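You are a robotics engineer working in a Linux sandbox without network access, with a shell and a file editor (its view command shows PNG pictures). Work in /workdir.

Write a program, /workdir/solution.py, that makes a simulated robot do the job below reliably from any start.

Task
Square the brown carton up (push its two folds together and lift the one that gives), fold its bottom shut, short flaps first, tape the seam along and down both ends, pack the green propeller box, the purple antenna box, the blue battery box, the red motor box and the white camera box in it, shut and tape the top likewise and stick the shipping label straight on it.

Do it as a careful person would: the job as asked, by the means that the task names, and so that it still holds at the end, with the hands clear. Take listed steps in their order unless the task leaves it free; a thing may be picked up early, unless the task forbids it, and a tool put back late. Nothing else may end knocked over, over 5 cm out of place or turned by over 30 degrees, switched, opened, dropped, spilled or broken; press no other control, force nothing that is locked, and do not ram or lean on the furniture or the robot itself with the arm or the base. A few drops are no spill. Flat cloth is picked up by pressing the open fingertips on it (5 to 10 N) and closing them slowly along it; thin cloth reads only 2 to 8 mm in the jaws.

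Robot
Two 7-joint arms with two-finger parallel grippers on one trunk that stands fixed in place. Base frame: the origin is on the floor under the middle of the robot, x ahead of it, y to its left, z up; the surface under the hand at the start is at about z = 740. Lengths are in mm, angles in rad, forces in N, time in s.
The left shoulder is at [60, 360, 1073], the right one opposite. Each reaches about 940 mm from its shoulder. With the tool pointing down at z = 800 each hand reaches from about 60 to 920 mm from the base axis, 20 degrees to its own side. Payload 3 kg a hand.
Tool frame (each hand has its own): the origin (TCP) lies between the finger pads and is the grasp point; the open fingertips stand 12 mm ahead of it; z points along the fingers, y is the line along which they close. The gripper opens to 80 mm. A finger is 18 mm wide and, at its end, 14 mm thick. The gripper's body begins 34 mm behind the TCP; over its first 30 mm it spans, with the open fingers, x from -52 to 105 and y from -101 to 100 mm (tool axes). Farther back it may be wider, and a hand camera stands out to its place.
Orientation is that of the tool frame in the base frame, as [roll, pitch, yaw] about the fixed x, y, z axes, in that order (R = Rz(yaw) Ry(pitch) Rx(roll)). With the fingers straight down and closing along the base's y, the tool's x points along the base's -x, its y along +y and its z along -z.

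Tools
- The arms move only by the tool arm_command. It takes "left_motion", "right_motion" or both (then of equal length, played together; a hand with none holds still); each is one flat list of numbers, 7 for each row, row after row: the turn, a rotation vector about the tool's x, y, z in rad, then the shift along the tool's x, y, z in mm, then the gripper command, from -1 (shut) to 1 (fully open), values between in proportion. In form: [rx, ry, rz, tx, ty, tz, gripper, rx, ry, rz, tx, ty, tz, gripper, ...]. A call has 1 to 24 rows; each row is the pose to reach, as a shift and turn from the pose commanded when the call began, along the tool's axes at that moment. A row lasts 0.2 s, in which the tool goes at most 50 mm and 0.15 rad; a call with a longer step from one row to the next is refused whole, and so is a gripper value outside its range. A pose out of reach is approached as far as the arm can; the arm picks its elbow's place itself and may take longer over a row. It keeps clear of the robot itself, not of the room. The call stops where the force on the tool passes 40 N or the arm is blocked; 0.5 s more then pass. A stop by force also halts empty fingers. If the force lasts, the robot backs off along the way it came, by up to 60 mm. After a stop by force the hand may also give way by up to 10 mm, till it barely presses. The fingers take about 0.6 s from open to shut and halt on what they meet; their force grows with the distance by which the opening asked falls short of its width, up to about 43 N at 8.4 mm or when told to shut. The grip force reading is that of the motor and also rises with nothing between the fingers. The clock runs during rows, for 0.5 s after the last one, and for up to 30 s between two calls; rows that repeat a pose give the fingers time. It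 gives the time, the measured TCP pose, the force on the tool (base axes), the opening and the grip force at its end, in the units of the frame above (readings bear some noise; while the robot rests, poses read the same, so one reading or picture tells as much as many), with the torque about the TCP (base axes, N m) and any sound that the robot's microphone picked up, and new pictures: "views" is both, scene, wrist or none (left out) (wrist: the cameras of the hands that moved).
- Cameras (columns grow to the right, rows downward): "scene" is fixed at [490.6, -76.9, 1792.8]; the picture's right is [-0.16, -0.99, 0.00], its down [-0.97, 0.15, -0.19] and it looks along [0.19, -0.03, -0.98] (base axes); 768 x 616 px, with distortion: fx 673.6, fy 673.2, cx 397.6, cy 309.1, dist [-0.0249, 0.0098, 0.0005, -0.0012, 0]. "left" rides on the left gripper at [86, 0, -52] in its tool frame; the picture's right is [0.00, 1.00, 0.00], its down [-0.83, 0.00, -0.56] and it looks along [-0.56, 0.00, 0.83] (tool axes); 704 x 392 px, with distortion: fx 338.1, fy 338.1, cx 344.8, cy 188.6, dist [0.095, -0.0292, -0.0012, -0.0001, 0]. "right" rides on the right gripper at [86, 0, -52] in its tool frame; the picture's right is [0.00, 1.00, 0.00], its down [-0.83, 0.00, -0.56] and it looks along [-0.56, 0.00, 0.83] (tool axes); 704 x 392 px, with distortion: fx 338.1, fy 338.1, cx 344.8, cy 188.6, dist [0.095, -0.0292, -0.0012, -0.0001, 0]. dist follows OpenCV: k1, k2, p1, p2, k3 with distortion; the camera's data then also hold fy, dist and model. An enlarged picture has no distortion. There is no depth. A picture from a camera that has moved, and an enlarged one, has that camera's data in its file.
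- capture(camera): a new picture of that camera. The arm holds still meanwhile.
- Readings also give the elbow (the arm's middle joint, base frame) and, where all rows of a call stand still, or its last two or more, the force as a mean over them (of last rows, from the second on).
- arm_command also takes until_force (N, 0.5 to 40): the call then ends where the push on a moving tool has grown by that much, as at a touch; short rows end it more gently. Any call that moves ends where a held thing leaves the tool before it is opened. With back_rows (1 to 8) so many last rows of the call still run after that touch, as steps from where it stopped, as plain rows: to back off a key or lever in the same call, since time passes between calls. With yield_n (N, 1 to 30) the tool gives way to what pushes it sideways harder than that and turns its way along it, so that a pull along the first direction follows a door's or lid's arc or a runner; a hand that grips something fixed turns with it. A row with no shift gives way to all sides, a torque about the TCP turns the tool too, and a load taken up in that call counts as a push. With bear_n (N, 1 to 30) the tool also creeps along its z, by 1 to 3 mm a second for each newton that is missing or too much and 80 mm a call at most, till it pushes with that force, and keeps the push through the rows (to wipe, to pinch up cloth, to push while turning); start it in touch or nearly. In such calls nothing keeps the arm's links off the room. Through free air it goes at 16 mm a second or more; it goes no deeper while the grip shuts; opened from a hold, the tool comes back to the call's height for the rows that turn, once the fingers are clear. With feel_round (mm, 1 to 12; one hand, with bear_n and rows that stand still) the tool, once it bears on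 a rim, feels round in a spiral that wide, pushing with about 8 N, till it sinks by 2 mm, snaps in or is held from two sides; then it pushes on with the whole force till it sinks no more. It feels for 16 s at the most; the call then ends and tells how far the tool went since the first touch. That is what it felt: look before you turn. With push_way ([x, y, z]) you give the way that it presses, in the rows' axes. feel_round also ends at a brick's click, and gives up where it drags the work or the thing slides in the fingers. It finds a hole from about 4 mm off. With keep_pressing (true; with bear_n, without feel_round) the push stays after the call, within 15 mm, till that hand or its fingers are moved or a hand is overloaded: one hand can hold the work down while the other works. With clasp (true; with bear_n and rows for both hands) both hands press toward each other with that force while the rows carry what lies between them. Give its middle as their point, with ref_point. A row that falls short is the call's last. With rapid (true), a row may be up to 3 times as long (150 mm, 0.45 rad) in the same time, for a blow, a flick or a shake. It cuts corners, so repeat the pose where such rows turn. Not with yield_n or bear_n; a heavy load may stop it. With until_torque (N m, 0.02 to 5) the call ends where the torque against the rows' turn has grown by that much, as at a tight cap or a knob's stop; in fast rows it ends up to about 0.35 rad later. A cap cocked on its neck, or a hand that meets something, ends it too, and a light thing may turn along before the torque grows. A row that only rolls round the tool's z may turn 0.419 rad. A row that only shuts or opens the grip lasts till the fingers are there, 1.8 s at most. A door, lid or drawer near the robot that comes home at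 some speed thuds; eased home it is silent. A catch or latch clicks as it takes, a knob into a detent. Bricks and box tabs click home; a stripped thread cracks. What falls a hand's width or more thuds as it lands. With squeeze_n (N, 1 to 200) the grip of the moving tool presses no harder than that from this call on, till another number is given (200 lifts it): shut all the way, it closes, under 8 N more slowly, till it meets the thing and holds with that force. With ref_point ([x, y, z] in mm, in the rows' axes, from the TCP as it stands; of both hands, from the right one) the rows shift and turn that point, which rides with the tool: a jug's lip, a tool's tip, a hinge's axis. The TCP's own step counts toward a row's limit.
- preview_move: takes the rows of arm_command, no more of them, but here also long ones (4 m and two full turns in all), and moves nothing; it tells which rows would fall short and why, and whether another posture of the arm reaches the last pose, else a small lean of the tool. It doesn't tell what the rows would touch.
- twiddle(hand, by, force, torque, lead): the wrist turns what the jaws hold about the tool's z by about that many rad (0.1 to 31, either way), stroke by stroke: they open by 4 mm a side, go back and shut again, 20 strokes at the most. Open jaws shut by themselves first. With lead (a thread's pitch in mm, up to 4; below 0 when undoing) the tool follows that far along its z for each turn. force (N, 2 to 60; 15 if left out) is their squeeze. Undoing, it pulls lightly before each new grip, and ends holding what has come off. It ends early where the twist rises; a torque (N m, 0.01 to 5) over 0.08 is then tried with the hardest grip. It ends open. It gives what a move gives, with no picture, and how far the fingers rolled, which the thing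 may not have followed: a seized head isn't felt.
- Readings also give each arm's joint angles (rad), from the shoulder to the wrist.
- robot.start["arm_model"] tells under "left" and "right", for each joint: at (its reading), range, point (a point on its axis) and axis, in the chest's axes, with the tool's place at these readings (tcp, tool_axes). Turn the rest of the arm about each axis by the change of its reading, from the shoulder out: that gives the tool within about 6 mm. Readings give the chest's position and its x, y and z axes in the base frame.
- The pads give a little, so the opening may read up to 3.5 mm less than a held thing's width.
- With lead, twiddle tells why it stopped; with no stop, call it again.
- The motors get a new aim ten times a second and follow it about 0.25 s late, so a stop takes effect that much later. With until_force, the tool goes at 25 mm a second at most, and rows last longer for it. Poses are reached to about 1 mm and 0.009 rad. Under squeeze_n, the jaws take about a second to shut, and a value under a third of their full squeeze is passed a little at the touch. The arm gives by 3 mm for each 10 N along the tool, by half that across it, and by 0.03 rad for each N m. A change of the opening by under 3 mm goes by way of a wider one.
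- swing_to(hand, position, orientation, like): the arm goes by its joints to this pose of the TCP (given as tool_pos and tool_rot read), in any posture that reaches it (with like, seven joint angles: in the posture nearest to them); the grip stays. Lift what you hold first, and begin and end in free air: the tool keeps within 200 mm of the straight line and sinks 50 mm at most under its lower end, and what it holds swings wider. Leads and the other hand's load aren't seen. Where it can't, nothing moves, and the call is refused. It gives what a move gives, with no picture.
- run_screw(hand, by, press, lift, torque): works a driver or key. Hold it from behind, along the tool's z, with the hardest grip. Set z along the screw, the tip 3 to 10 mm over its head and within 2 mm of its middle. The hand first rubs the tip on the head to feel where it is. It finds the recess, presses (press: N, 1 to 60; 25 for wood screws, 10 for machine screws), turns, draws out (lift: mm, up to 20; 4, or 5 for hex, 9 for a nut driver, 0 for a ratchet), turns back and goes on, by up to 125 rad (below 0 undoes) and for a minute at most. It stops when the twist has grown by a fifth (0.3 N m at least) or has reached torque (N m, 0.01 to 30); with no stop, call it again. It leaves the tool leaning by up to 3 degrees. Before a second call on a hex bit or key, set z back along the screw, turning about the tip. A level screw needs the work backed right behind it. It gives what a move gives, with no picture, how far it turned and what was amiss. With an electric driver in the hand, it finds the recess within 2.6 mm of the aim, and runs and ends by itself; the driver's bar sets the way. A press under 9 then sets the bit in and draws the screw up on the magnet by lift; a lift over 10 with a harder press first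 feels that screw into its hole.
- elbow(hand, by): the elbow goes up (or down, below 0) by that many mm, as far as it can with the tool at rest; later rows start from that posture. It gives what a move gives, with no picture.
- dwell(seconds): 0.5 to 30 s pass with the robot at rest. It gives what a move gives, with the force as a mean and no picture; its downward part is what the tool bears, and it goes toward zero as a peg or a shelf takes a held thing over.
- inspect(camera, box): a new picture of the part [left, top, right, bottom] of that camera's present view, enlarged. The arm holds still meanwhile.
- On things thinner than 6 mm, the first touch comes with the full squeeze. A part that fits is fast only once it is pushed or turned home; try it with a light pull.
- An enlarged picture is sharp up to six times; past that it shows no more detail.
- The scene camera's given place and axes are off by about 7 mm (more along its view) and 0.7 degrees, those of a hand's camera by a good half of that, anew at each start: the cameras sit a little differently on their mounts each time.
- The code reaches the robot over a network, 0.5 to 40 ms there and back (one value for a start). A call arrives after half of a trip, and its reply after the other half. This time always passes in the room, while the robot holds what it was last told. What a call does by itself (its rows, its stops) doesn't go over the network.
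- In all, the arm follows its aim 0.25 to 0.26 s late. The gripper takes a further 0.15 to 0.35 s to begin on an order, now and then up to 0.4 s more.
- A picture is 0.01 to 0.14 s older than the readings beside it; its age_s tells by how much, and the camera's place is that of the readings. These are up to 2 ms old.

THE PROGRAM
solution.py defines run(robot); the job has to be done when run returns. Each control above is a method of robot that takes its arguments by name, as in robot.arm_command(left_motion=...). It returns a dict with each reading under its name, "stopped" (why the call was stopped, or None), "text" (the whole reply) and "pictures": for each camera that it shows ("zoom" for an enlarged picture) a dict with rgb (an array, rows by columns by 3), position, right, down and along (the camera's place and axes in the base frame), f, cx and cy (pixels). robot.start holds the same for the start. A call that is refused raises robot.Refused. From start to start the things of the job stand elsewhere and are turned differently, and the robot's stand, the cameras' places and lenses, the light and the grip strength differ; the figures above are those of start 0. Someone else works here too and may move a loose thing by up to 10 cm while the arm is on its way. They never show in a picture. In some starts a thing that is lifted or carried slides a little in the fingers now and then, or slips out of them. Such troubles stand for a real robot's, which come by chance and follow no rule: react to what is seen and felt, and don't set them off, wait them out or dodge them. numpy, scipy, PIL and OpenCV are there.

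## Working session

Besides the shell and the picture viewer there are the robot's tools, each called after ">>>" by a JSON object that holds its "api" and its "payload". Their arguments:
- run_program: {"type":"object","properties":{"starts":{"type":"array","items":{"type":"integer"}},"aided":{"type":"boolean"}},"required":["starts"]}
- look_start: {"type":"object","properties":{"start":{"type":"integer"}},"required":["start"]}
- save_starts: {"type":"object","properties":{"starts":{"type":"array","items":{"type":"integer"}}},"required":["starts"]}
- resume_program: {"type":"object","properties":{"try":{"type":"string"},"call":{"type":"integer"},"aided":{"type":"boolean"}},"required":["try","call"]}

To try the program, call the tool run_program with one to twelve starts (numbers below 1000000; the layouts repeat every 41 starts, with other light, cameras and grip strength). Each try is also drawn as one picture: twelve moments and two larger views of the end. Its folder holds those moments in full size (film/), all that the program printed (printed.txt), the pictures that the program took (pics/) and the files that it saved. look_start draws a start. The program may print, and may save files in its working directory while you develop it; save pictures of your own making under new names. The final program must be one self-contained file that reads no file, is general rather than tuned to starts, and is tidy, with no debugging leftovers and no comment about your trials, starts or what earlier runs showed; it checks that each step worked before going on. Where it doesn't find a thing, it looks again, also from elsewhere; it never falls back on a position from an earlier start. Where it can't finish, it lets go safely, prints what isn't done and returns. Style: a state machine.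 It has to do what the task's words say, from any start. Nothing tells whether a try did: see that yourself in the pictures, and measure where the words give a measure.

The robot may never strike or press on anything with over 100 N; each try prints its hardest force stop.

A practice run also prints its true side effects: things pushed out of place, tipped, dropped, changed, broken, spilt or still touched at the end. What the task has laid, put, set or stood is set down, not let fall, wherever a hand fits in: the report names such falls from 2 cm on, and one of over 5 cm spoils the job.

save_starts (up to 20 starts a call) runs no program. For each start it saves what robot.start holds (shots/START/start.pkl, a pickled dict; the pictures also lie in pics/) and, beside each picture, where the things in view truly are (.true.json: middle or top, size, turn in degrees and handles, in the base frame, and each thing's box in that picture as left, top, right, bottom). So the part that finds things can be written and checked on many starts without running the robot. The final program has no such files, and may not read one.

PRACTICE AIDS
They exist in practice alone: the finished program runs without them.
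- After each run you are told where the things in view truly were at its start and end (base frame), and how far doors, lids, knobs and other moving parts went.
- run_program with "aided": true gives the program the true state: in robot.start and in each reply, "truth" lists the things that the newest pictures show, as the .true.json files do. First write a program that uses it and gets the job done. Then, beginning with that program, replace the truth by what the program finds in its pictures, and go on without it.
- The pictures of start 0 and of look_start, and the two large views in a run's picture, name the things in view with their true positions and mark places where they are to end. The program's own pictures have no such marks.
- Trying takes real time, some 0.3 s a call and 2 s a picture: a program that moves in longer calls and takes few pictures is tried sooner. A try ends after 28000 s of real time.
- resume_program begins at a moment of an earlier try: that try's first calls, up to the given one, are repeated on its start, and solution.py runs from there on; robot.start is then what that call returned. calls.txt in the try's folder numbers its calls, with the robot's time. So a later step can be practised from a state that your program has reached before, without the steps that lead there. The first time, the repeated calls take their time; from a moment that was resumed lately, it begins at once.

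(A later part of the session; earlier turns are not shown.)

View /workdir/dev/m0.png

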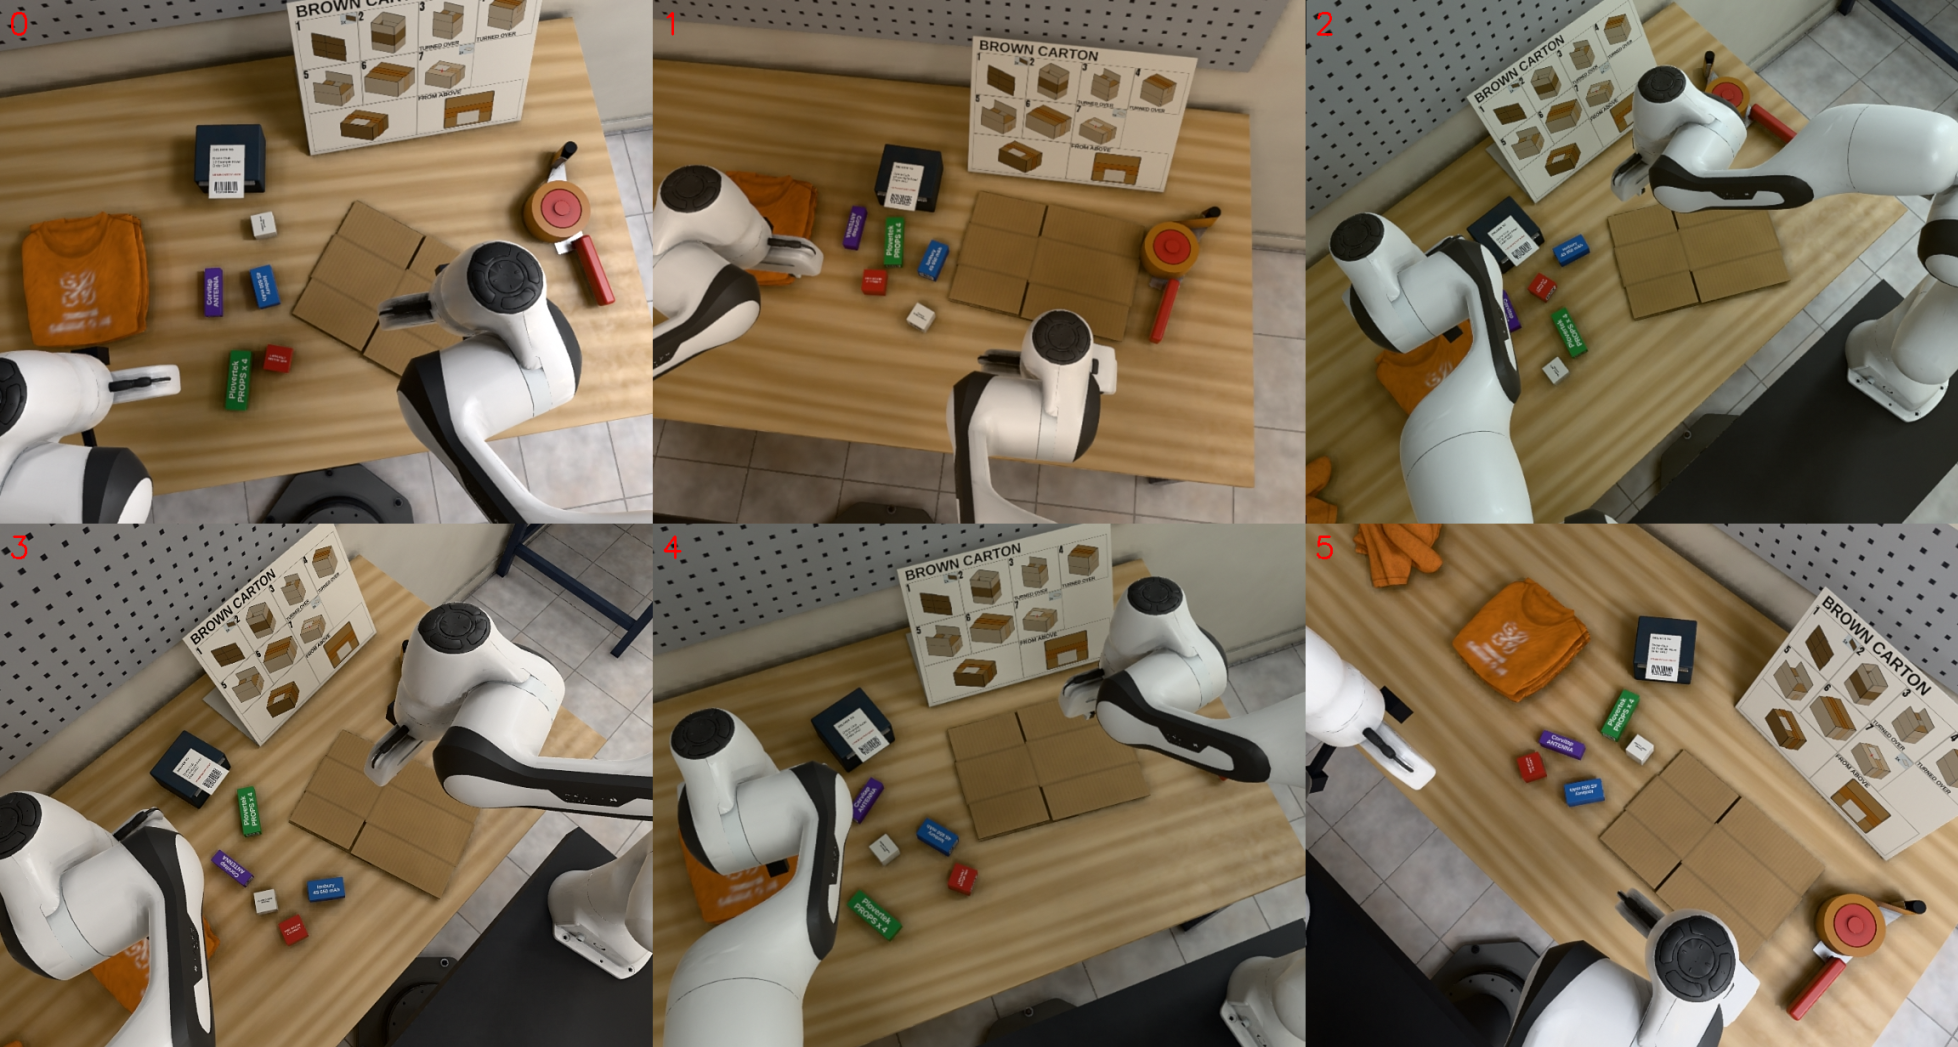

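View /workdir/dev/m1.png

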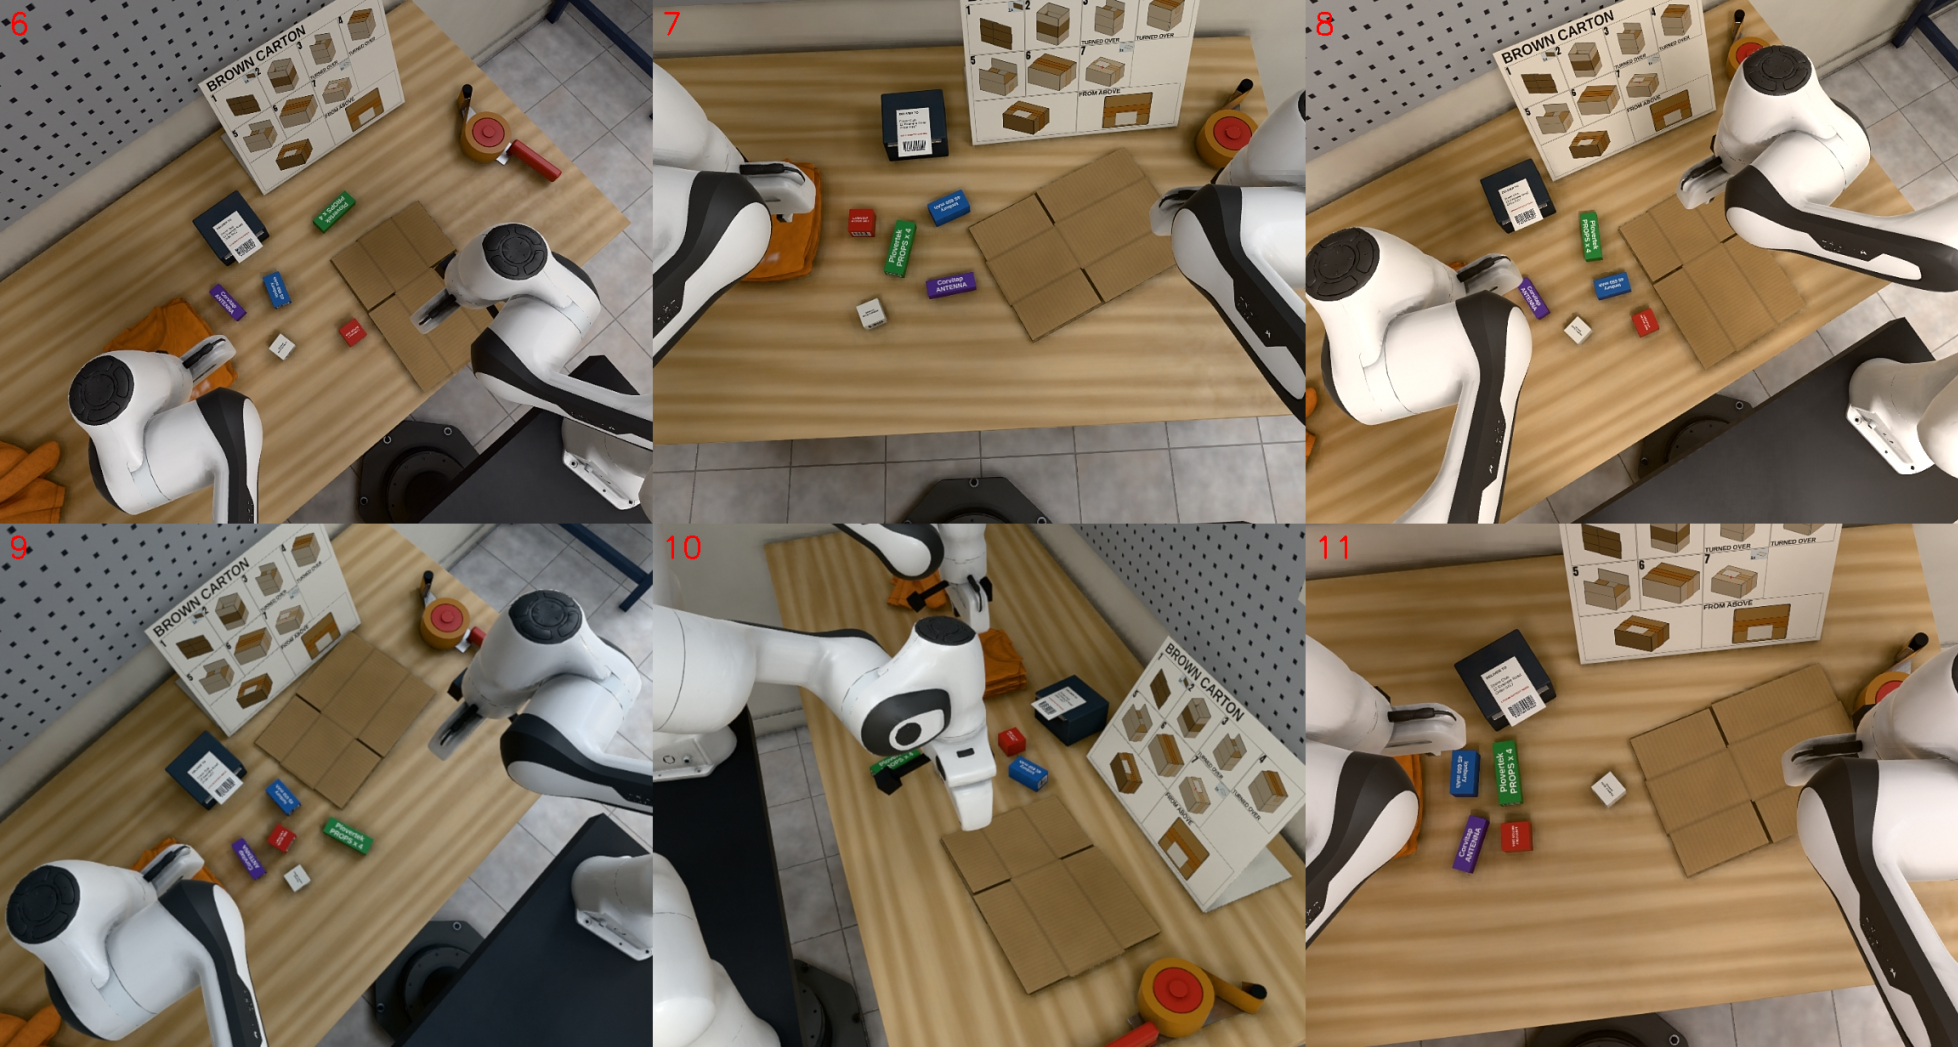

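```bash
cd /workdir; cat > dev/tab.py <<'E'
import json,pickle,glob,numpy as np
for i in range(41):
    T={}
    for c in ['left','right','scene']:
        for t in json.load(open(f'shots/{i}/pics/000_{c}.true.json'))['things']:
            T.setdefault(t['name'],t)
    s=pickle.load(open(f'shots/{i}/start.pkl','rb'))
    def g(n):
        t=T.get(n)
        if not t: return '-'
        return '%s %d'%([int(x) for x in t.get('centre',t.get('top'))[:2]],t.get('yaw'))
    ex=[n for n in T if not any(k in n for k in ['carton','box','label','tape gun','t-shirt'])]
    print(i,'in',g('brown carton inside'),'lab',g('shipping label'),'gun',g('red tape gun'),'sh',g('folded orange t-shirt'),ex, T['brown carton inside']['top'][2],T['brown carton inside']['size'])
E
python3 dev/tab.py; python3 - <<'E'
import json
for t in json.load(open('/workdir/shots/4/pics/000_scene.true.json'))['things']+json.load(open('/workdir/shots/9/pics/000_scene.true.json'))['things']:
    if 'gun' in t['name'] or 'label' in t['name']: print(t)
E
```

```text
0 in [615, -135] -128 lab [879, 70] -98 gun - sh - [] 818.0 [198.0, 138.0]
1 in [696, -266] -98 lab [837, -40] -93 gun - sh [735, 253] -90 [] 818.0 [198.0, 138.0]
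2 in [485, -146] -117 lab [748, 70] -90 gun - sh [635, 353] -90 [] 818.0 [198.0, 138.0]
3 in [541, -166] -163 lab [804, 6] -77 gun - sh [635, 303] -90 [] 818.0 [198.0, 138.0]
4 in [586, -79] -95 lab [774, 178] -71 gun [608, -436] 11 sh [635, 453] -90 [] 818.0 [198.0, 138.0]
5 in [656, -109] -91 lab [927, 133] -55 gun [722, -464] -4 sh - [] 818.0 [198.0, 138.0]
6 in [598, -229] 176 lab [854, -23] -91 gun - sh [735, 253] -90 [] 818.0 [198.0, 138.0]
7 in [600, -198] -64 lab [879, 62] -87 gun - sh [735, 353] -90 [] 818.0 [198.0, 138.0]
8 in [539, -151] -179 lab [767, 87] -95 gun - sh [635, 353] -90 [] 818.0 [198.0, 138.0]
9 in [669, -185] -83 lab [801, 53] -88 gun - sh [685, 303] -90 [] 818.0 [198.0, 138.0]
10 in [562, -151] -83 lab [799, 154] -75 gun - sh [685, 403] -90 [] 818.0 [198.0, 138.0]
11 in [590, -293] -74 lab [805, 27] -64 gun - sh [685, 303] -90 [] 818.0 [198.0, 138.0]
12 in [725, -200] -93 lab [886, 39] -116 gun - sh [735, 303] -90 [] 818.0 [198.0, 138.0]
13 in [671, -162] -67 lab [915, 174] -82 gun - sh [785, 403] -90 [] 818.0 [198.0, 138.0]
14 in [539, -230] -139 lab [824, 91] -104 gun - sh [685, 353] -90 [] 818.0 [198.0, 138.0]
15 in [616, -199] -95 lab [796, -1] -89 gun - sh [685, 303] -90 [] 818.0 [198.0, 138.0]
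16 in [561, -156] -73 lab [827, 114] -102 gun - sh - [] 818.0 [198.0, 138.0]
17 in [538, -93] -110 lab [841, 127] -92 gun - sh [685, 403] -90 [] 818.0 [198.0, 138.0]
18 in [635, -205] -90 lab [851, 7] -74 gun - sh [685, 303] -90 [] 818.0 [198.0, 138.0]
19 in [536, -225] -66 lab [815, 2] -87 gun [649, -535] -1 sh [685, 303] -90 [] 818.0 [198.0, 138.0]
20 in [646, -150] -92 lab [873, 104] -83 gun - sh [785, 353] -90 [] 818.0 [198.0, 138.0]
21 in [593, -160] -90 lab [775, 52] -67 gun [625, -505] 19 sh [635, 353] -90 [] 818.0 [198.0, 138.0]
22 in [522, -179] -48 lab [752, 138] -93 gun - sh - [] 818.0 [198.0, 138.0]
23 in [567, -199] -72 lab [808, 70] -86 gun - sh [685, 353] -90 [] 818.0 [198.0, 138.0]
24 in [520, -191] -70 lab [832, 58] -76 gun - sh [685, 353] -90 [] 818.0 [198.0, 138.0]
25 in [536, -11] 160 lab [845, 167] -100 gun [620, -342] 1 sh [685, 453] -90 [] 818.0 [198.0, 138.0]
26 in [519, -190] -103 lab [794, 99] -115 gun - sh [635, 353] -90 [] 818.0 [198.0, 138.0]
27 in [663, -176] -89 lab [905, 49] -91 gun [649, -496] -13 sh [735, 353] -90 [] 818.0 [198.0, 138.0]
28 in [667, -169] -89 lab [801, 124] -91 gun - sh [685, 403] -90 [] 818.0 [198.0, 138.0]
29 in [634, -113] -112 lab [872, 139] -97 gun - sh - [] 818.0 [198.0, 138.0]
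30 in [723, -262] 173 lab [860, 13] -75 gun - sh [735, 303] -90 [] 818.0 [198.0, 138.0]
31 in [628, -120] -85 lab [843, 139] -84 gun - sh - [] 818.0 [198.0, 138.0]
32 in [630, -224] -90 lab [899, 79] -71 gun - sh [785, 353] -90 [] 818.0 [198.0, 138.0]
33 in [586, -193] -158 lab [773, 105] -105 gun - sh [635, 353] -90 [] 818.0 [198.0, 138.0]
34 in [656, -185] -146 lab [848, 24] -70 gun - sh [735, 303] -90 [] 818.0 [198.0, 138.0]
35 in [643, -74] 172 lab [796, 166] -61 gun - sh [635, 453] -90 [] 818.0 [198.0, 138.0]
36 in [534, -240] -100 lab [755, -51] -84 gun - sh [635, 253] -90 [] 818.0 [198.0, 138.0]
37 in [599, -164] -88 lab [790, 50] -74 gun [616, -488] 4 sh [635, 353] -90 [] 818.0 [198.0, 138.0]
38 in [564, -143] -90 lab [764, 176] -75 gun - sh [635, 403] -90 [] 818.0 [198.0, 138.0]
39 in [519, -180] -87 lab [798, 10] -89 gun - sh [685, 303] -90 [] 818.0 [198.0, 138.0]
40 in [683, -65] 174 lab [830, 211] -96 gun - sh [735, 453] -90 [] 818.0 [198.0, 138.0]
{'name': 'shipping label', 'centre': [774.0, 178.0, 815.0], 'size': [62.0, 100.0, 0.0], 'yaw': -71.0, 'tilt': 0, 'foot_top_z': [814.0, 816.0], 'box': [213, 218, 278, 281]}
{'name': 'red tape gun', 'centre': [608.0, -436.0, 769.0], 'size': [307.0, 125.0, 58.0], 'yaw': 11.0, 'tilt': 0, 'foot_top_z': [740.0, 798.0], 'handles': [[520.0, -471.0, 769.0]], 'box': [665, 297, 677, 303]}
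{'name': 'shipping label', 'centre': [801.0, 53.0, 815.0], 'size': [62.0, 100.0, 0.0], 'yaw': -88.0, 'tilt': 0, 'foot_top_z': [814.0, 816.0], 'box': [221, 268, 286, 330]}
{'name': 'label feeder', 'centre': [834.0, 54.0, 777.0], 'size': [120.0, 118.0, 75.0], 'yaw': -88.0, 'tilt': 0, 'foot_top_z': [740.0, 815.0], 'box': [194, 243, 291, 338]}
```

```bash
cd /workdir; cat > dev/base0.py <<'E'
import numpy as np, cv2, json, pickle, os, sys, time
from scipy.spatial.transform import Rotation as Rot, Slerp
np.set_printoptions(precision=2, suppress=True, linewidth=200)
def unit(v):
    v=np.asarray(v,float); return v/np.linalg.norm(v)
def frame(z,x):
    z=unit(z); x=np.asarray(x,float); x=unit(x-z*(x@z)); return np.column_stack([x,np.cross(z,x),z])
def rot(axis,deg): return Rot.from_rotvec(unit(axis)*np.radians(deg)).as_matrix()
DOWN=np.diag([-1.,1,-1])
Z=np.array([0,0,1.]);X=np.array([1.,0,0]);Y=np.array([0,1.,0])
class Arms:
    def __init__(s,robot):
        s.r=robot; s.last=robot.start; s.grip={h:np.clip(robot.start[h+'_opening']/40-1,-1,1) for h in('left','right')}
        s.cmd={h:s.pose(h) for h in('left','right')}
    def pose(s,h):
        return np.array(s.last[h+'_tool_pos'],float),Rot.from_euler('xyz',s.last[h+'_tool_rot']).as_matrix()
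    def force(s,h): return np.array(s.last[h+'_contact_force'])
    def path(s,h,pts,step=40,turn=.13):
        p,R=s.cmd[h]; g=s.grip[h]; out=[]
        for w in pts:
            q=p if w[0] is None else np.array(w[0],float); Q=R if w[1] is None else w[1]
            g2=g if len(w)<3 or w[2] is None else w[2]/40-1
            rv=Rot.from_matrix(R.T@Q).as_rotvec()
            n=max(1,int(np.ceil(max(np.linalg.norm(q-p)/step,np.linalg.norm(rv)/turn))))
            for i in range(1,n+1): out.append((p+(q-p)*i/n,R@Rot.from_rotvec(rv*i/n).as_matrix(),g2))
            p,R,g=q,Q,g2
        return out
    def play(s,rows,views='none',**kw):
        n=max(len(v) for v in rows.values())
        rows={h:v+[v[-1]]*(n-len(v)) for h,v in rows.items()}
        for a in range(0,n,24):
            args={}
            for h,v in rows.items():
                p,R=s.cmd[h]; m=[]
                for q,Q,g in v[a:a+24]:
                    m+=list(Rot.from_matrix(R.T@Q).as_rotvec())+list(R.T@(q-p))+[g]
                args[h+'_motion']=[float(x) for x in m]
            if a+24>=n and views!='none': args['views']=views
            s.last=s.r.arm_command(**args,**kw)
            for h,v in rows.items():
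                q,Q,g=v[a:a+24][-1]; s.grip[h]=g
                s.cmd[h]=(q,Q)
                if s.last['stopped'] or 'bear_n' in kw or 'yield_n' in kw or np.linalg.norm(s.pose(h)[0]-q)>6: s.cmd[h]=s.pose(h)
            if s.last['stopped']: print('STOP',s.last['stopped']); break
        return s.last
    def go(s,h,*pts,step=40,turn=.13,**kw):
        return s.play({h:s.path(h,pts,step,turn)},**kw)
    def both(s,l,r,step=40,turn=.13,**kw):
        return s.play({'left':s.path('left',l,step,turn),'right':s.path('right',r,step,turn)},**kw)
    def swing(s,h,p,R,like=None):
        kw={} if like is None else {'like':[float(x) for x in like]}
        s.last=s.r.swing_to(hand=h,position=[float(x) for x in p],orientation=[float(x) for x in Rot.from_matrix(R).as_euler('xyz')],**kw)
        s.cmd[h]=s.pose(h)
    def show(s,tag=''):
        for h in('left','right'):
            print(tag,h,np.array(s.last[h+'_tool_pos']),'err',s.pose(h)[0]-s.cmd[h][0],'F',s.force(h),'op',s.last[h+'_opening'],'q',np.array(s.last[h+'_joint angles']))
    def look(s,h,eye,target,upv):
        # camera at eye, looking at target
        al=unit(np.array(target,float)-eye); dn=np.array(upv,float); dn=unit(dn-al*(dn@al)); rt=np.cross(dn,al)
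        C=np.column_stack([rt,dn,al]); Ct=np.column_stack([[0,1,0],unit([-.827,0,-.562]),unit([-.562,0,.827])])
        R=C@Ct.T; return np.array(eye,float)-R@np.array([86,0,-52.]),R
def things(rep):
    t=rep.get('truth'); 
    return t
E
cat > dev/e1.py <<'E'
def run(robot):
    A=Arms(robot)
    print(type(robot.start.get('truth')), robot.start.get('truth'))
    A.both([([350,450,1100],DOWN)],[([300,-560,1150],DOWN)])
    A.show()
    r=robot.capture(camera='scene'); print(r['text']); print(r['truth'])
    robot.inspect(camera='scene',box=[330,0,630,190])
    robot.inspect(camera='scene',box=[590,150,768,370])
    robot.inspect(camera='scene',box=[210,130,330,250])
    A.go('right',([700,-230,1050],rot(Y,-40)@DOWN),views='wrist');A.show()
    A.go('right',([700,-530,950],DOWN),views='wrist');A.show()
    A.go('right',([780,-530,870],rot(Y,25)@DOWN),views='wrist');A.show()
    print(A.last['text'])
    A.go('left',([760,70,900],DOWN),views='wrist');A.show()
E
cat dev/base0.py dev/e1.py > solution.py
```

```text
(no output)
```

>>> {"api": "run_program", "payload": {"starts": [0], "aided": true}}

```text
start 0: the program ran to its end; ended at 15 s after 9 calls; force stops 0; side effects: none; picture: runs/005_start0/film.png
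truly, at the start (base frame, mm): brown carton middle [650.0, -162.0, 742.0], turned -128.0 degrees; green propeller box middle [511.0, 104.0, 752.0], turned -103.0 degrees; brown carton inside top [615.0, -135.0, 818.0], turned -128.0 degrees; purple antenna box middle [674.0, 130.0, 753.0], turned -96.0 degrees; blue battery box middle [669.0, 35.0, 756.0], turned 96.0 degrees; red motor box middle [537.0, 28.0, 757.0], turned -108.0 degrees; white camera box middle [785.0, 22.0, 756.0], turned -177.0 degrees; shipping label middle [879.0, 70.0, 815.0], turned -98.0 degrees; brown carton back wall middle [559.0, -281.0, 751.0], turned to 178.0 degrees (shut 90.0, open 0.0); brown carton back bottom flap middle [488.0, -226.0, 751.0], turned to 0.0 degrees (shut 90.0, open 0.0); brown carton back top flap middle [629.0, -335.0, 751.0], turned to 0.0 degrees (shut 90.0, open 0.0); brown carton front bottom flap middle [580.0, -108.0, 742.0], turned to 0.0 degrees (shut 90.0, open 0.0); brown carton left wall middle [669.0, -138.0, 748.0], turned to 2.0 degrees (shut 90.0, open 0.0); brown carton left bottom flap middle [601.0, -86.0, 748.0], turned to 0.0 degrees (shut 90.0, open 0.0); brown carton front top flap middle [721.0, -216.0, 742.0], turned to 0.0 degrees (shut 90.0, open 0.0); brown carton left top flap middle [736.0, -190.0, 748.0], turned to 0.0 degrees (shut 90.0, open 0.0)
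truly, at the end (base frame, mm): brown carton middle [650.0, -162.0, 742.0], turned -128.0 degrees; green propeller box middle [511.0, 104.0, 752.0], turned -103.0 degrees; brown carton inside top [615.0, -135.0, 818.0], turned -128.0 degrees; purple antenna box middle [674.0, 130.0, 753.0], turned -96.0 degrees; blue battery box middle [669.0, 35.0, 756.0], turned 96.0 degrees; red motor box middle [537.0, 28.0, 757.0], turned -108.0 degrees; white camera box middle [785.0, 22.0, 756.0], turned -177.0 degrees; shipping label middle [879.0, 70.0, 815.0], turned -98.0 degrees; red tape gun middle [689.0, -536.0, 769.0], turned 8.0 degrees; label feeder middle [912.0, 65.0, 777.0], turned -98.0 degrees; brown carton left bottom flap middle [601.0, -86.0, 748.0], turned to 0.0 degrees (shut 90.0, open 0.0); brown carton left wall middle [669.0, -138.0, 748.0], turned to 2.0 degrees (shut 90.0, open 0.0); brown carton back top flap middle [629.0, -335.0, 751.0], turned to 0.0 degrees (shut 90.0, open 0.0); brown carton right top flap middle [607.0, -356.0, 744.0], turned to -0.0 degrees (shut 90.0, open 0.0); brown carton front bottom flap middle [580.0, -108.0, 742.0], turned to 0.0 degrees (shut 90.0, open 0.0); brown carton left top flap middle [736.0, -190.0, 748.0], turned to 0.0 degrees (shut 90.0, open 0.0)
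truly, parts that move: brown carton back wall turns from 90 (shut) to 0 (open) degrees: 178 at the start, 178 to 178 on the way, 178 at the end; brown carton back bottom flap turns from 90 (shut) to 0 (open) degrees: 0 at the start, 0 to 0 on the way, 0 at the end; brown carton back top flap turns from 90 (shut) to 0 (open) degrees: 0 at the start, 0 to 0 on the way, 0 at the end; brown carton front bottom flap turns from 90 (shut) to 0 (open) degrees: 0 at the start, 0 to 0 on the way, 0 at the end; brown carton left wall turns from 90 (shut) to 0 (open) degrees: 2 at the start, 2 to 2 on the way, 2 at the end; brown carton left bottom flap turns from 90 (shut) to 0 (open) degrees: 0 at the start, 0 to 0 on the way, 0 at the end; brown carton front top flap turns from 90 (shut) to 0 (open) degrees: 0 at the start, 0 to 0 on the way, 0 at the end; brown carton left top flap turns from 90 (shut) to 0 (open) degrees: 0 at the start, 0 to 0 on the way, 0 at the end
: -96.0, 'tilt': 0, 'foot_top_z': [740.0, 766.0]}, {'name': 'blue battery box', 'centre': [669.0, 35.0, 756.0], 'size': [38.0, 72.0, 32.0], 'yaw': 96.0, 'tilt': 0, 'foot_top_z': [740.0, 772.0]}, {'name': 'red motor box', 'centre': [537.0, 28.0, 757.0], 'size': [44.0, 44.0, 34.0], 'yaw': -108.0, 'tilt': 0, 'foot_top_z': [740.0, 774.0]}, {'name': 'white camera box', 'centre': [785.0, 22.0, 756.0], 'size': [40.0, 40.0, 32.0], 'yaw': -177.0, 'tilt': 0, 'foot_top_z': [740.0, 772.0]}, {'name': 'shipping label', 'centre': [879.0, 70.0, 815.0], 'size': [62.0, 100.0, 0.0], 'yaw': -98.0, 'tilt': 0, 'foot_top_z': [814.0, 816.0]}]
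 left [ 349.1  449.9 1100.5] err [-0.9 -0.1  0.5] F [-0.3 -0.3 -0.1] op 79.9 q [-0.05 -0.84 -0.21  2.71 -0.17  1.27 -0.14]
 right [ 700.9 -230.2 1050.7] err [ 0.9 -0.2  0.7] F [ 0.6 -0.6 -0.1] op 80.0 q [ 0.06  0.15  0.09  2.17 -0.7   0.16  0.79]
 left [ 349.1  449.8 1100.6] err [-0.9 -0.2  0.6] F [-1.3 -0.6 -0.1] op 79.9 q [-0.05 -0.84 -0.21  2.71 -0.17  1.27 -0.14]
 right [ 700.5 -530.7  950.2] err [ 0.5 -0.7  0.2] F [ 0.  -1.4  0.3] op 80.0 q [-0.39  0.47  0.15  1.73 -0.08  0.94 -0.21]
 left [ 349.1  449.9 1100.6] err [-0.9 -0.1  0.6] F [ 0.  -0.8  0.1] op 79.9 q [-0.05 -0.84 -0.21  2.71 -0.17  1.27 -0.14]
 right [ 767.  -531.   883.6] err [0. 0. 0.] F [-0.5 -0.7 -1.3] op 80.0 q [-0.24  1.23  0.08  0.55 -0.15  1.74 -0.19]
time: 11.8
left_tool_pos: [349.1, 449.9, 1100.6]
left_tool_rot: [-3.141, 0.0, -3.142]
left_contact_force: [0.0, -0.8, 0.1]
left_torque: [0.06, 0.04, 0.01]
left_opening: 79.9
left_grasp_force: 0.1
left_joint angles: [-0.051, -0.843, -0.211, 2.707, -0.166, 1.271, -0.143]
left_elbow: [-122.2, 367.9, 1344.1]
right_tool_pos: [767.0, -531.0, 883.6]
right_tool_rot: [-3.138, -0.37, 3.14]
right_contact_force: [-0.5, -0.7, -1.3]
right_torque: [-0.03, 0.0, 0.0]
right_opening: 80.0
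right_grasp_force: 0.0
right_joint angles: [-0.239, 1.225, 0.084, 0.545, -0.154, 1.735, -0.194]
right_elbow: [378.3, -430.0, 1102.6]
right hand out of reach, approached as far as the arm can: row 4 (row 4: the arm is stretched; short by 18.0 mm and 0.07 rad)
right joints allow a turn about the tool's z of: [2.269, -3.491]
chest position: [-0.1, -0.1, 1073.1]
chest axes: [[1.0, 0.0, 0.0], [0.0, 1.0, 0.0], [0.0, 0.0, 1.0]]
 left [760.6  69.4 902.1] err [ 0.6 -0.6  2.1] F [ 0.7 -0.5  0.7] op 79.9 q [ 0.34  0.86  0.08  1.2  -0.07  1.09  0.43]
 right [ 767.1 -530.8  884. ] err [0.1 0.2 0.4] F [0.5 0.1 0.5] op 80.0 q [-0.24  1.22  0.08  0.55 -0.15  1.73 -0.19]
```

```bash
cd /workdir; ls -R runs/005_start0; cat runs/005_start0/calls.txt | cut -c1-200; python3 - <<'E'
import cv2,glob,numpy as np
for f in sorted(glob.glob('runs/005_start0/pics/*.png')): print(f,cv2.imread(f).shape)
E
```

```text
runs/005_start0:
calls.txt
film
film.png
pics
printed.txt
solution.py

runs/005_start0/film:
00_0s.png
01_0s.png
02_3s.png
03_3s.png
04_3s.png
05_9s.png
06_9s.png
07_15s.png
08_15s.png
09_15s.png
10_15s.png
11_15s.png

runs/005_start0/pics:
000_left.json
000_left.png
000_right.json
000_right.png
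000_scene.json
000_scene.png
002_scene.json
002_scene.png
003_zoom.json
003_zoom.png
004_zoom.json
004_zoom.png
005_zoom.json
005_zoom.png
006_right.json
006_right.png
007_right.json
007_right.png
009_right.json
009_right.png
010_left.json
010_left.png
1 2.8 s arm_command
2 2.8 s capture
3 2.9 s inspect
4 2.9 s inspect
5 2.9 s inspect
6 7.0 s arm_command
7 9.3 s arm_command
8 11.8 s arm_command
9 15.3 s arm_command
runs/005_start0/pics/000_left.png (392, 704, 3)
runs/005_start0/pics/000_right.png (392, 704, 3)
runs/005_start0/pics/000_scene.png (616, 768, 3)
runs/005_start0/pics/002_scene.png (616, 768, 3)
runs/005_start0/pics/003_zoom.png (614, 768, 3)
runs/005_start0/pics/004_zoom.png (614, 768, 3)
runs/005_start0/pics/005_zoom.png (614, 768, 3)
runs/005_start0/pics/006_right.png (392, 704, 3)
runs/005_start0/pics/007_right.png (392, 704, 3)
runs/005_start0/pics/009_right.png (392, 704, 3)
runs/005_start0/pics/010_left.png (392, 704, 3)
```

```bash
cd /workdir; cat > dev/mk.py <<'E'
import sys,cv2,numpy as np
# usage: mk.py out cols scale files...
out,cols,sc=sys.argv[1],int(sys.argv[2]),float(sys.argv[3])
ims=[cv2.imread(f) for f in sys.argv[4:]]
H=max(i.shape[0] for i in ims);W=max(i.shape[1] for i in ims)
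ims2=[]
for i,f in zip(ims,sys.argv[4:]):
    j=np.zeros((H,W,3),np.uint8);j[:i.shape[0],:i.shape[1]]=i
    cv2.putText(j,f.split('/')[-1][:-4],(5,22),0,.7,(0,255,255),2);ims2.append(j)
while len(ims2)%cols: ims2.append(np.zeros((H,W,3),np.uint8))
m=np.vstack([np.hstack(ims2[k:k+cols]) for k in range(0,len(ims2),cols)])
cv2.imwrite(out,cv2.resize(m,None,fx=sc,fy=sc,interpolation=cv2.INTER_AREA))
E
P=runs/005_start0/pics; python3 dev/mk.py dev/v.png 2 1 $P/003_zoom.png $P/004_zoom.png $P/005_zoom.png $P/002_scene.png;  python3 dev/mk.py dev/v2.png 2 1 $P/006_right.png $P/007_right.png $P/009_right.png $P/010_left.png
```

```text
(no output)
```

View /workdir/dev/v.png

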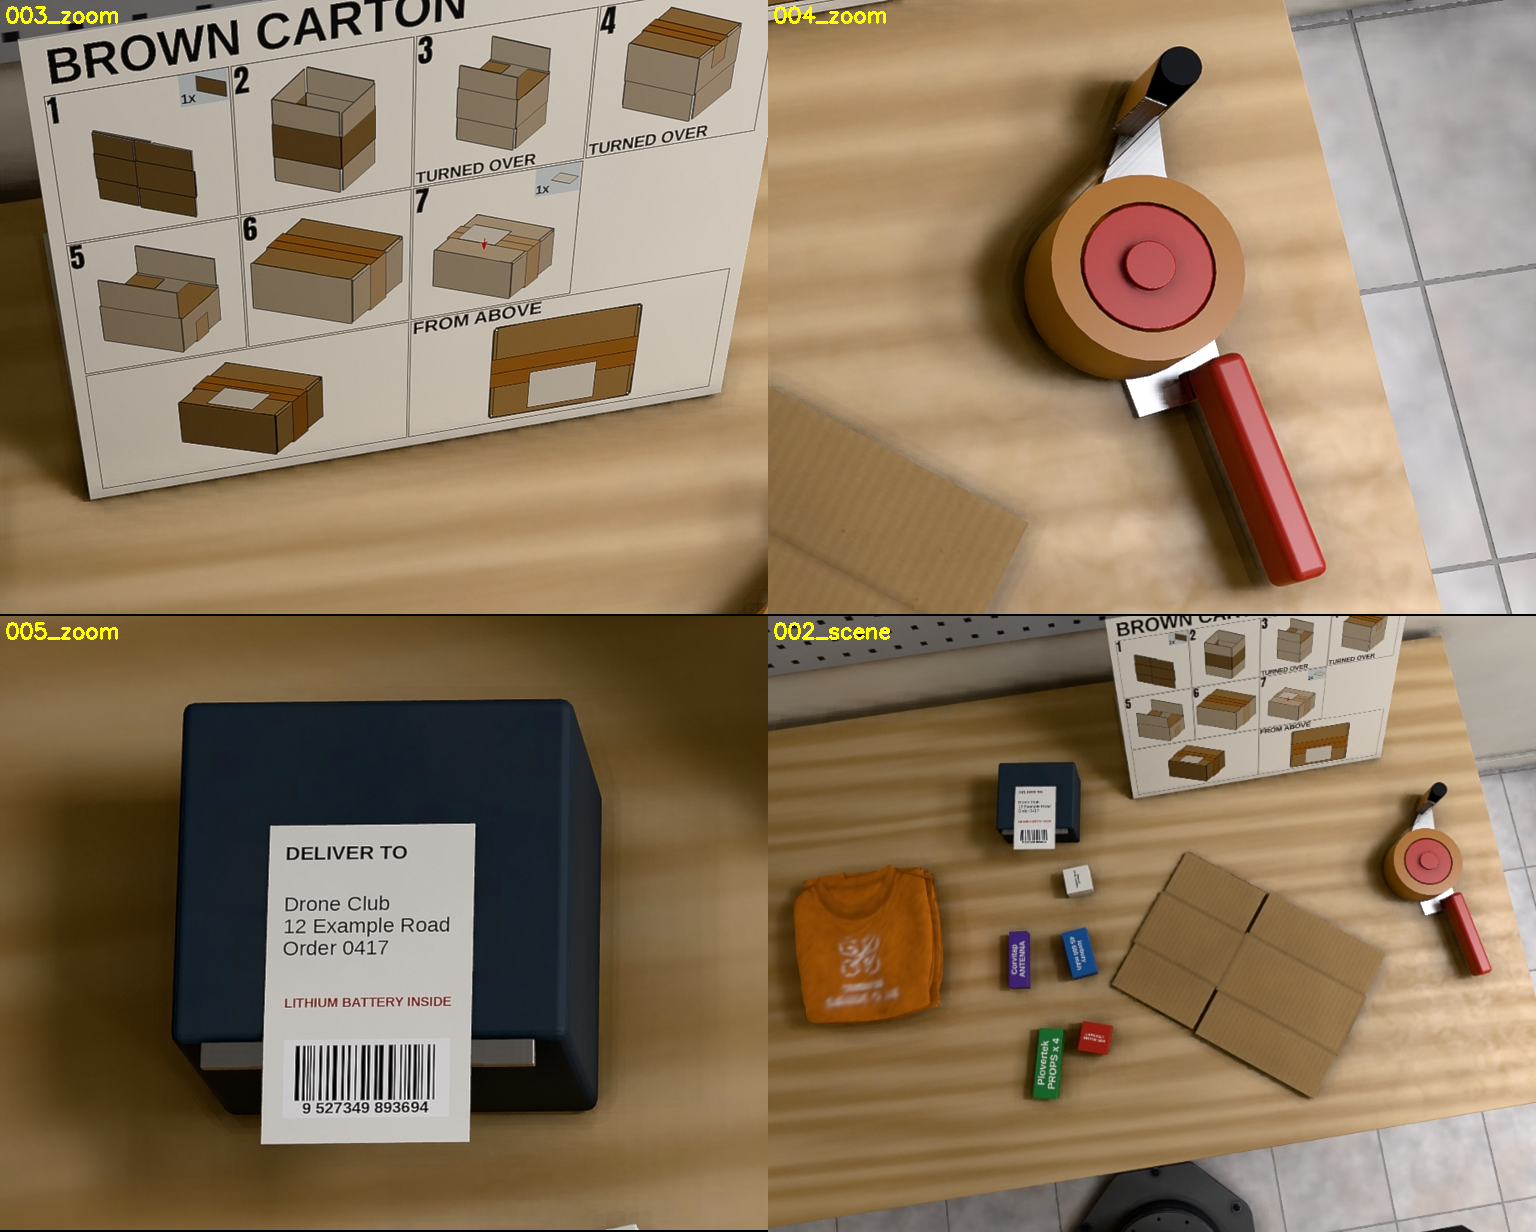

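View /workdir/dev/v2.png

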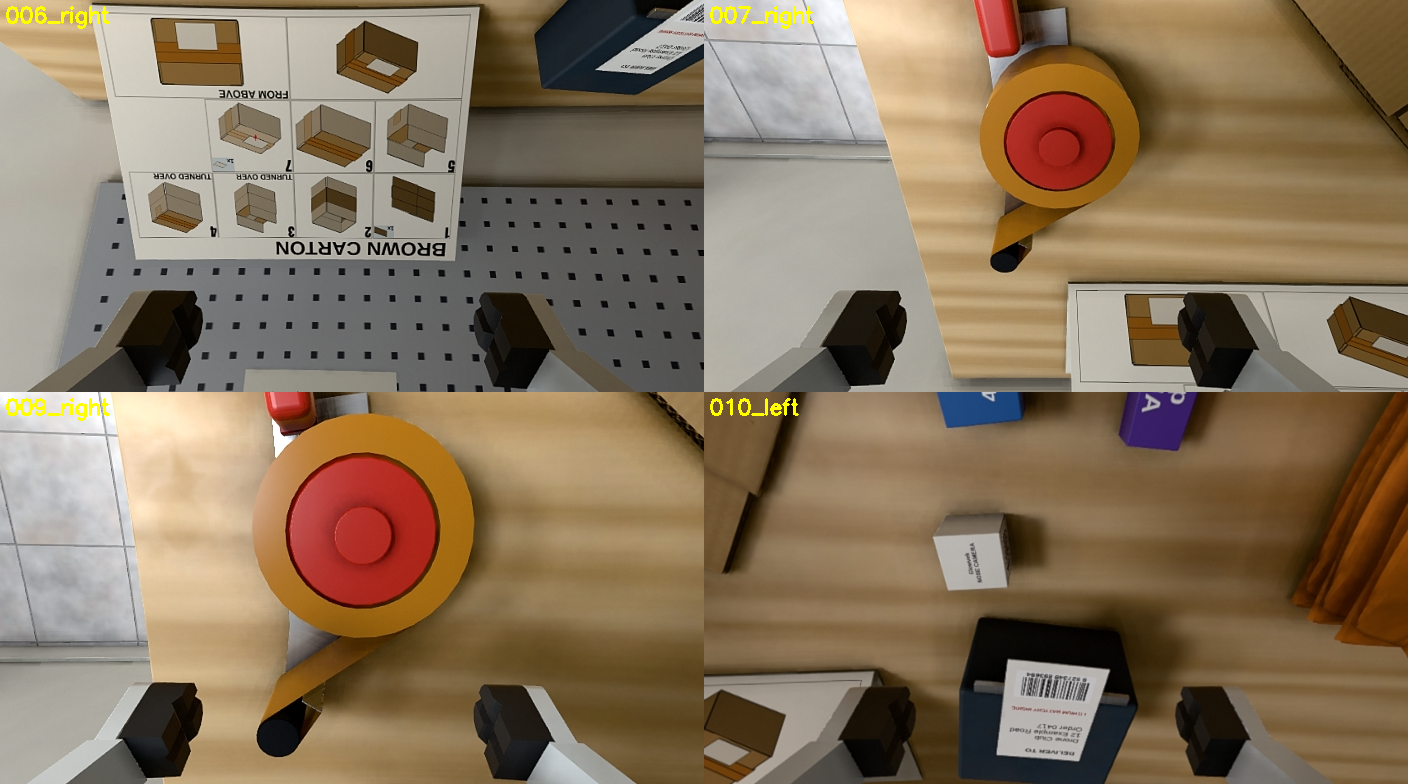

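View /workdir/runs/005_start0/film.png

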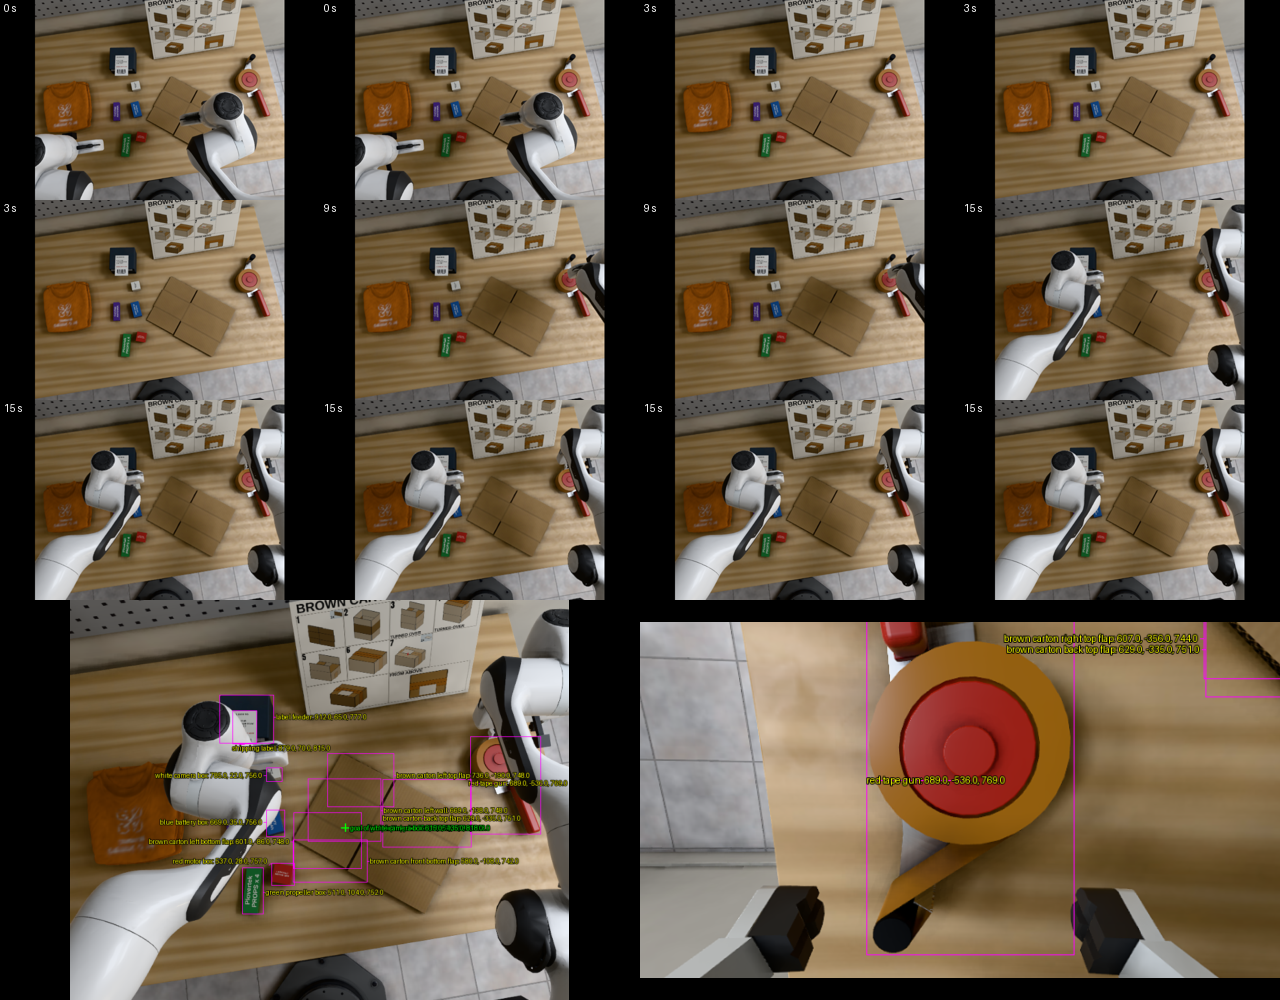

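```bash
cd /workdir; pip list 2>/dev/null | head -30; cat > dev/cam.py <<'E'
import numpy as np, cv2, json
def load(f):
    c=json.load(open(f.replace('.png','.json'))); c={k:(np.array(v) if isinstance(v,list) else v) for k,v in c.items()}
    c['rgb']=cv2.imread(f)[...,::-1].copy(); return c
def proj(c,P):
    P=np.asarray(P,float)-c['position']; z=P@c['along']; x=P@c['right']/z; y=P@c['down']/z
    if 'dist' in c:
        k1,k2,p1,p2,k3=c['dist']; r=x*x+y*y; g=1+k1*r+k2*r*r+k3*r**3
        x,y=x*g+2*p1*x*y+p2*(r+2*x*x),y*g+p1*(r+2*y*y)+2*p2*x*y
    return np.stack([c['cx']+c['f']*x,c['cy']+c.get('fy',c['f'])*y],-1)
def ortho(c,o,a,b,ra,rb,s=3,grid=10):
    A,B=np.meshgrid(np.arange(ra[0],ra[1],1/s),np.arange(rb[1],rb[0],-1/s))
    uv=proj(c,np.array(o,float)+A[...,None]*np.array(a)+B[...,None]*np.array(b)).astype(np.float32)
    im=cv2.remap(c['rgb'],uv[...,0],uv[...,1],cv2.INTER_CUBIC)[...,::-1].copy()
    if grid:
        for x in range(int(np.ceil(ra[0]/grid))*grid,ra[1],grid):
            for y in range(int(np.ceil(rb[0]/grid))*grid,rb[1],grid):
                cv2.circle(im,(int((x-ra[0])*s),int((rb[1]-y)*s)),2 if x%50==0 and y%50==0 else 1,(255,255,0),-1)
            if x%(2*grid)==0: cv2.putText(im,str(x),(int((x-ra[0])*s)-10,14),0,.4,(0,255,255),1)
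        for y in range(int(np.ceil(rb[0]/grid))*grid,rb[1],grid):
            if y%(2*grid)==0: cv2.putText(im,str(y),(2,int((rb[1]-y)*s)+4),0,.4,(0,255,255),1)
    return im
E
cat > dev/e1.py <<'E'
def run(robot):
    A=Arms(robot)
    A.both([([350,450,1100],DOWN)],[([450,-500,1000],DOWN)])
    Rg=rot(Z,8); c=np.array([689,-536,769.]); H=c+Rg@[-93,-17.6,0]
    A.go('right',(H+[0,0,80],Rg@DOWN),(H+[0,0,0],None),views='wrist');A.show()
    A.go('right',(None,None,0));A.show(); print(A.last['text'])
    A.go('right',(H+[0,0,150],None),views='wrist');A.show();print(A.last['text'])
    A.go('right',([450,-100,1200],DOWN));A.show()
    print(robot.capture(camera='scene')['truth'])
    # show the nose to the left camera
    p,R=A.pose('right'); nose=p+[230,-25,0]
    for eye,up in (([660,-20,1150],Z),([620,20,1230],Z),([560,-10,1100],Z)):
        q,Q=A.look('left',np.array(eye,float),nose,up)
        try:
            A.swing('left',q,Q); A.show(); robot.capture(camera='left')
        except robot.Refused as e: print(e)
E
cat dev/base0.py dev/e1.py > solution.py; python3 - <<'E'
import sys; sys.path.insert(0,'dev')
from cam import *
t=np.radians(8);a=[np.cos(t),np.sin(t),0];b=[-np.sin(t),np.cos(t),0]
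c=load('runs/005_start0/pics/004_zoom.png')
cv2.imwrite('dev/v.png',np.vstack([ortho(c,[689,-536,z],a,b,(-170,170),(-80,80),4) for z in (794,742)]))
E
```

```text
(no output)
```

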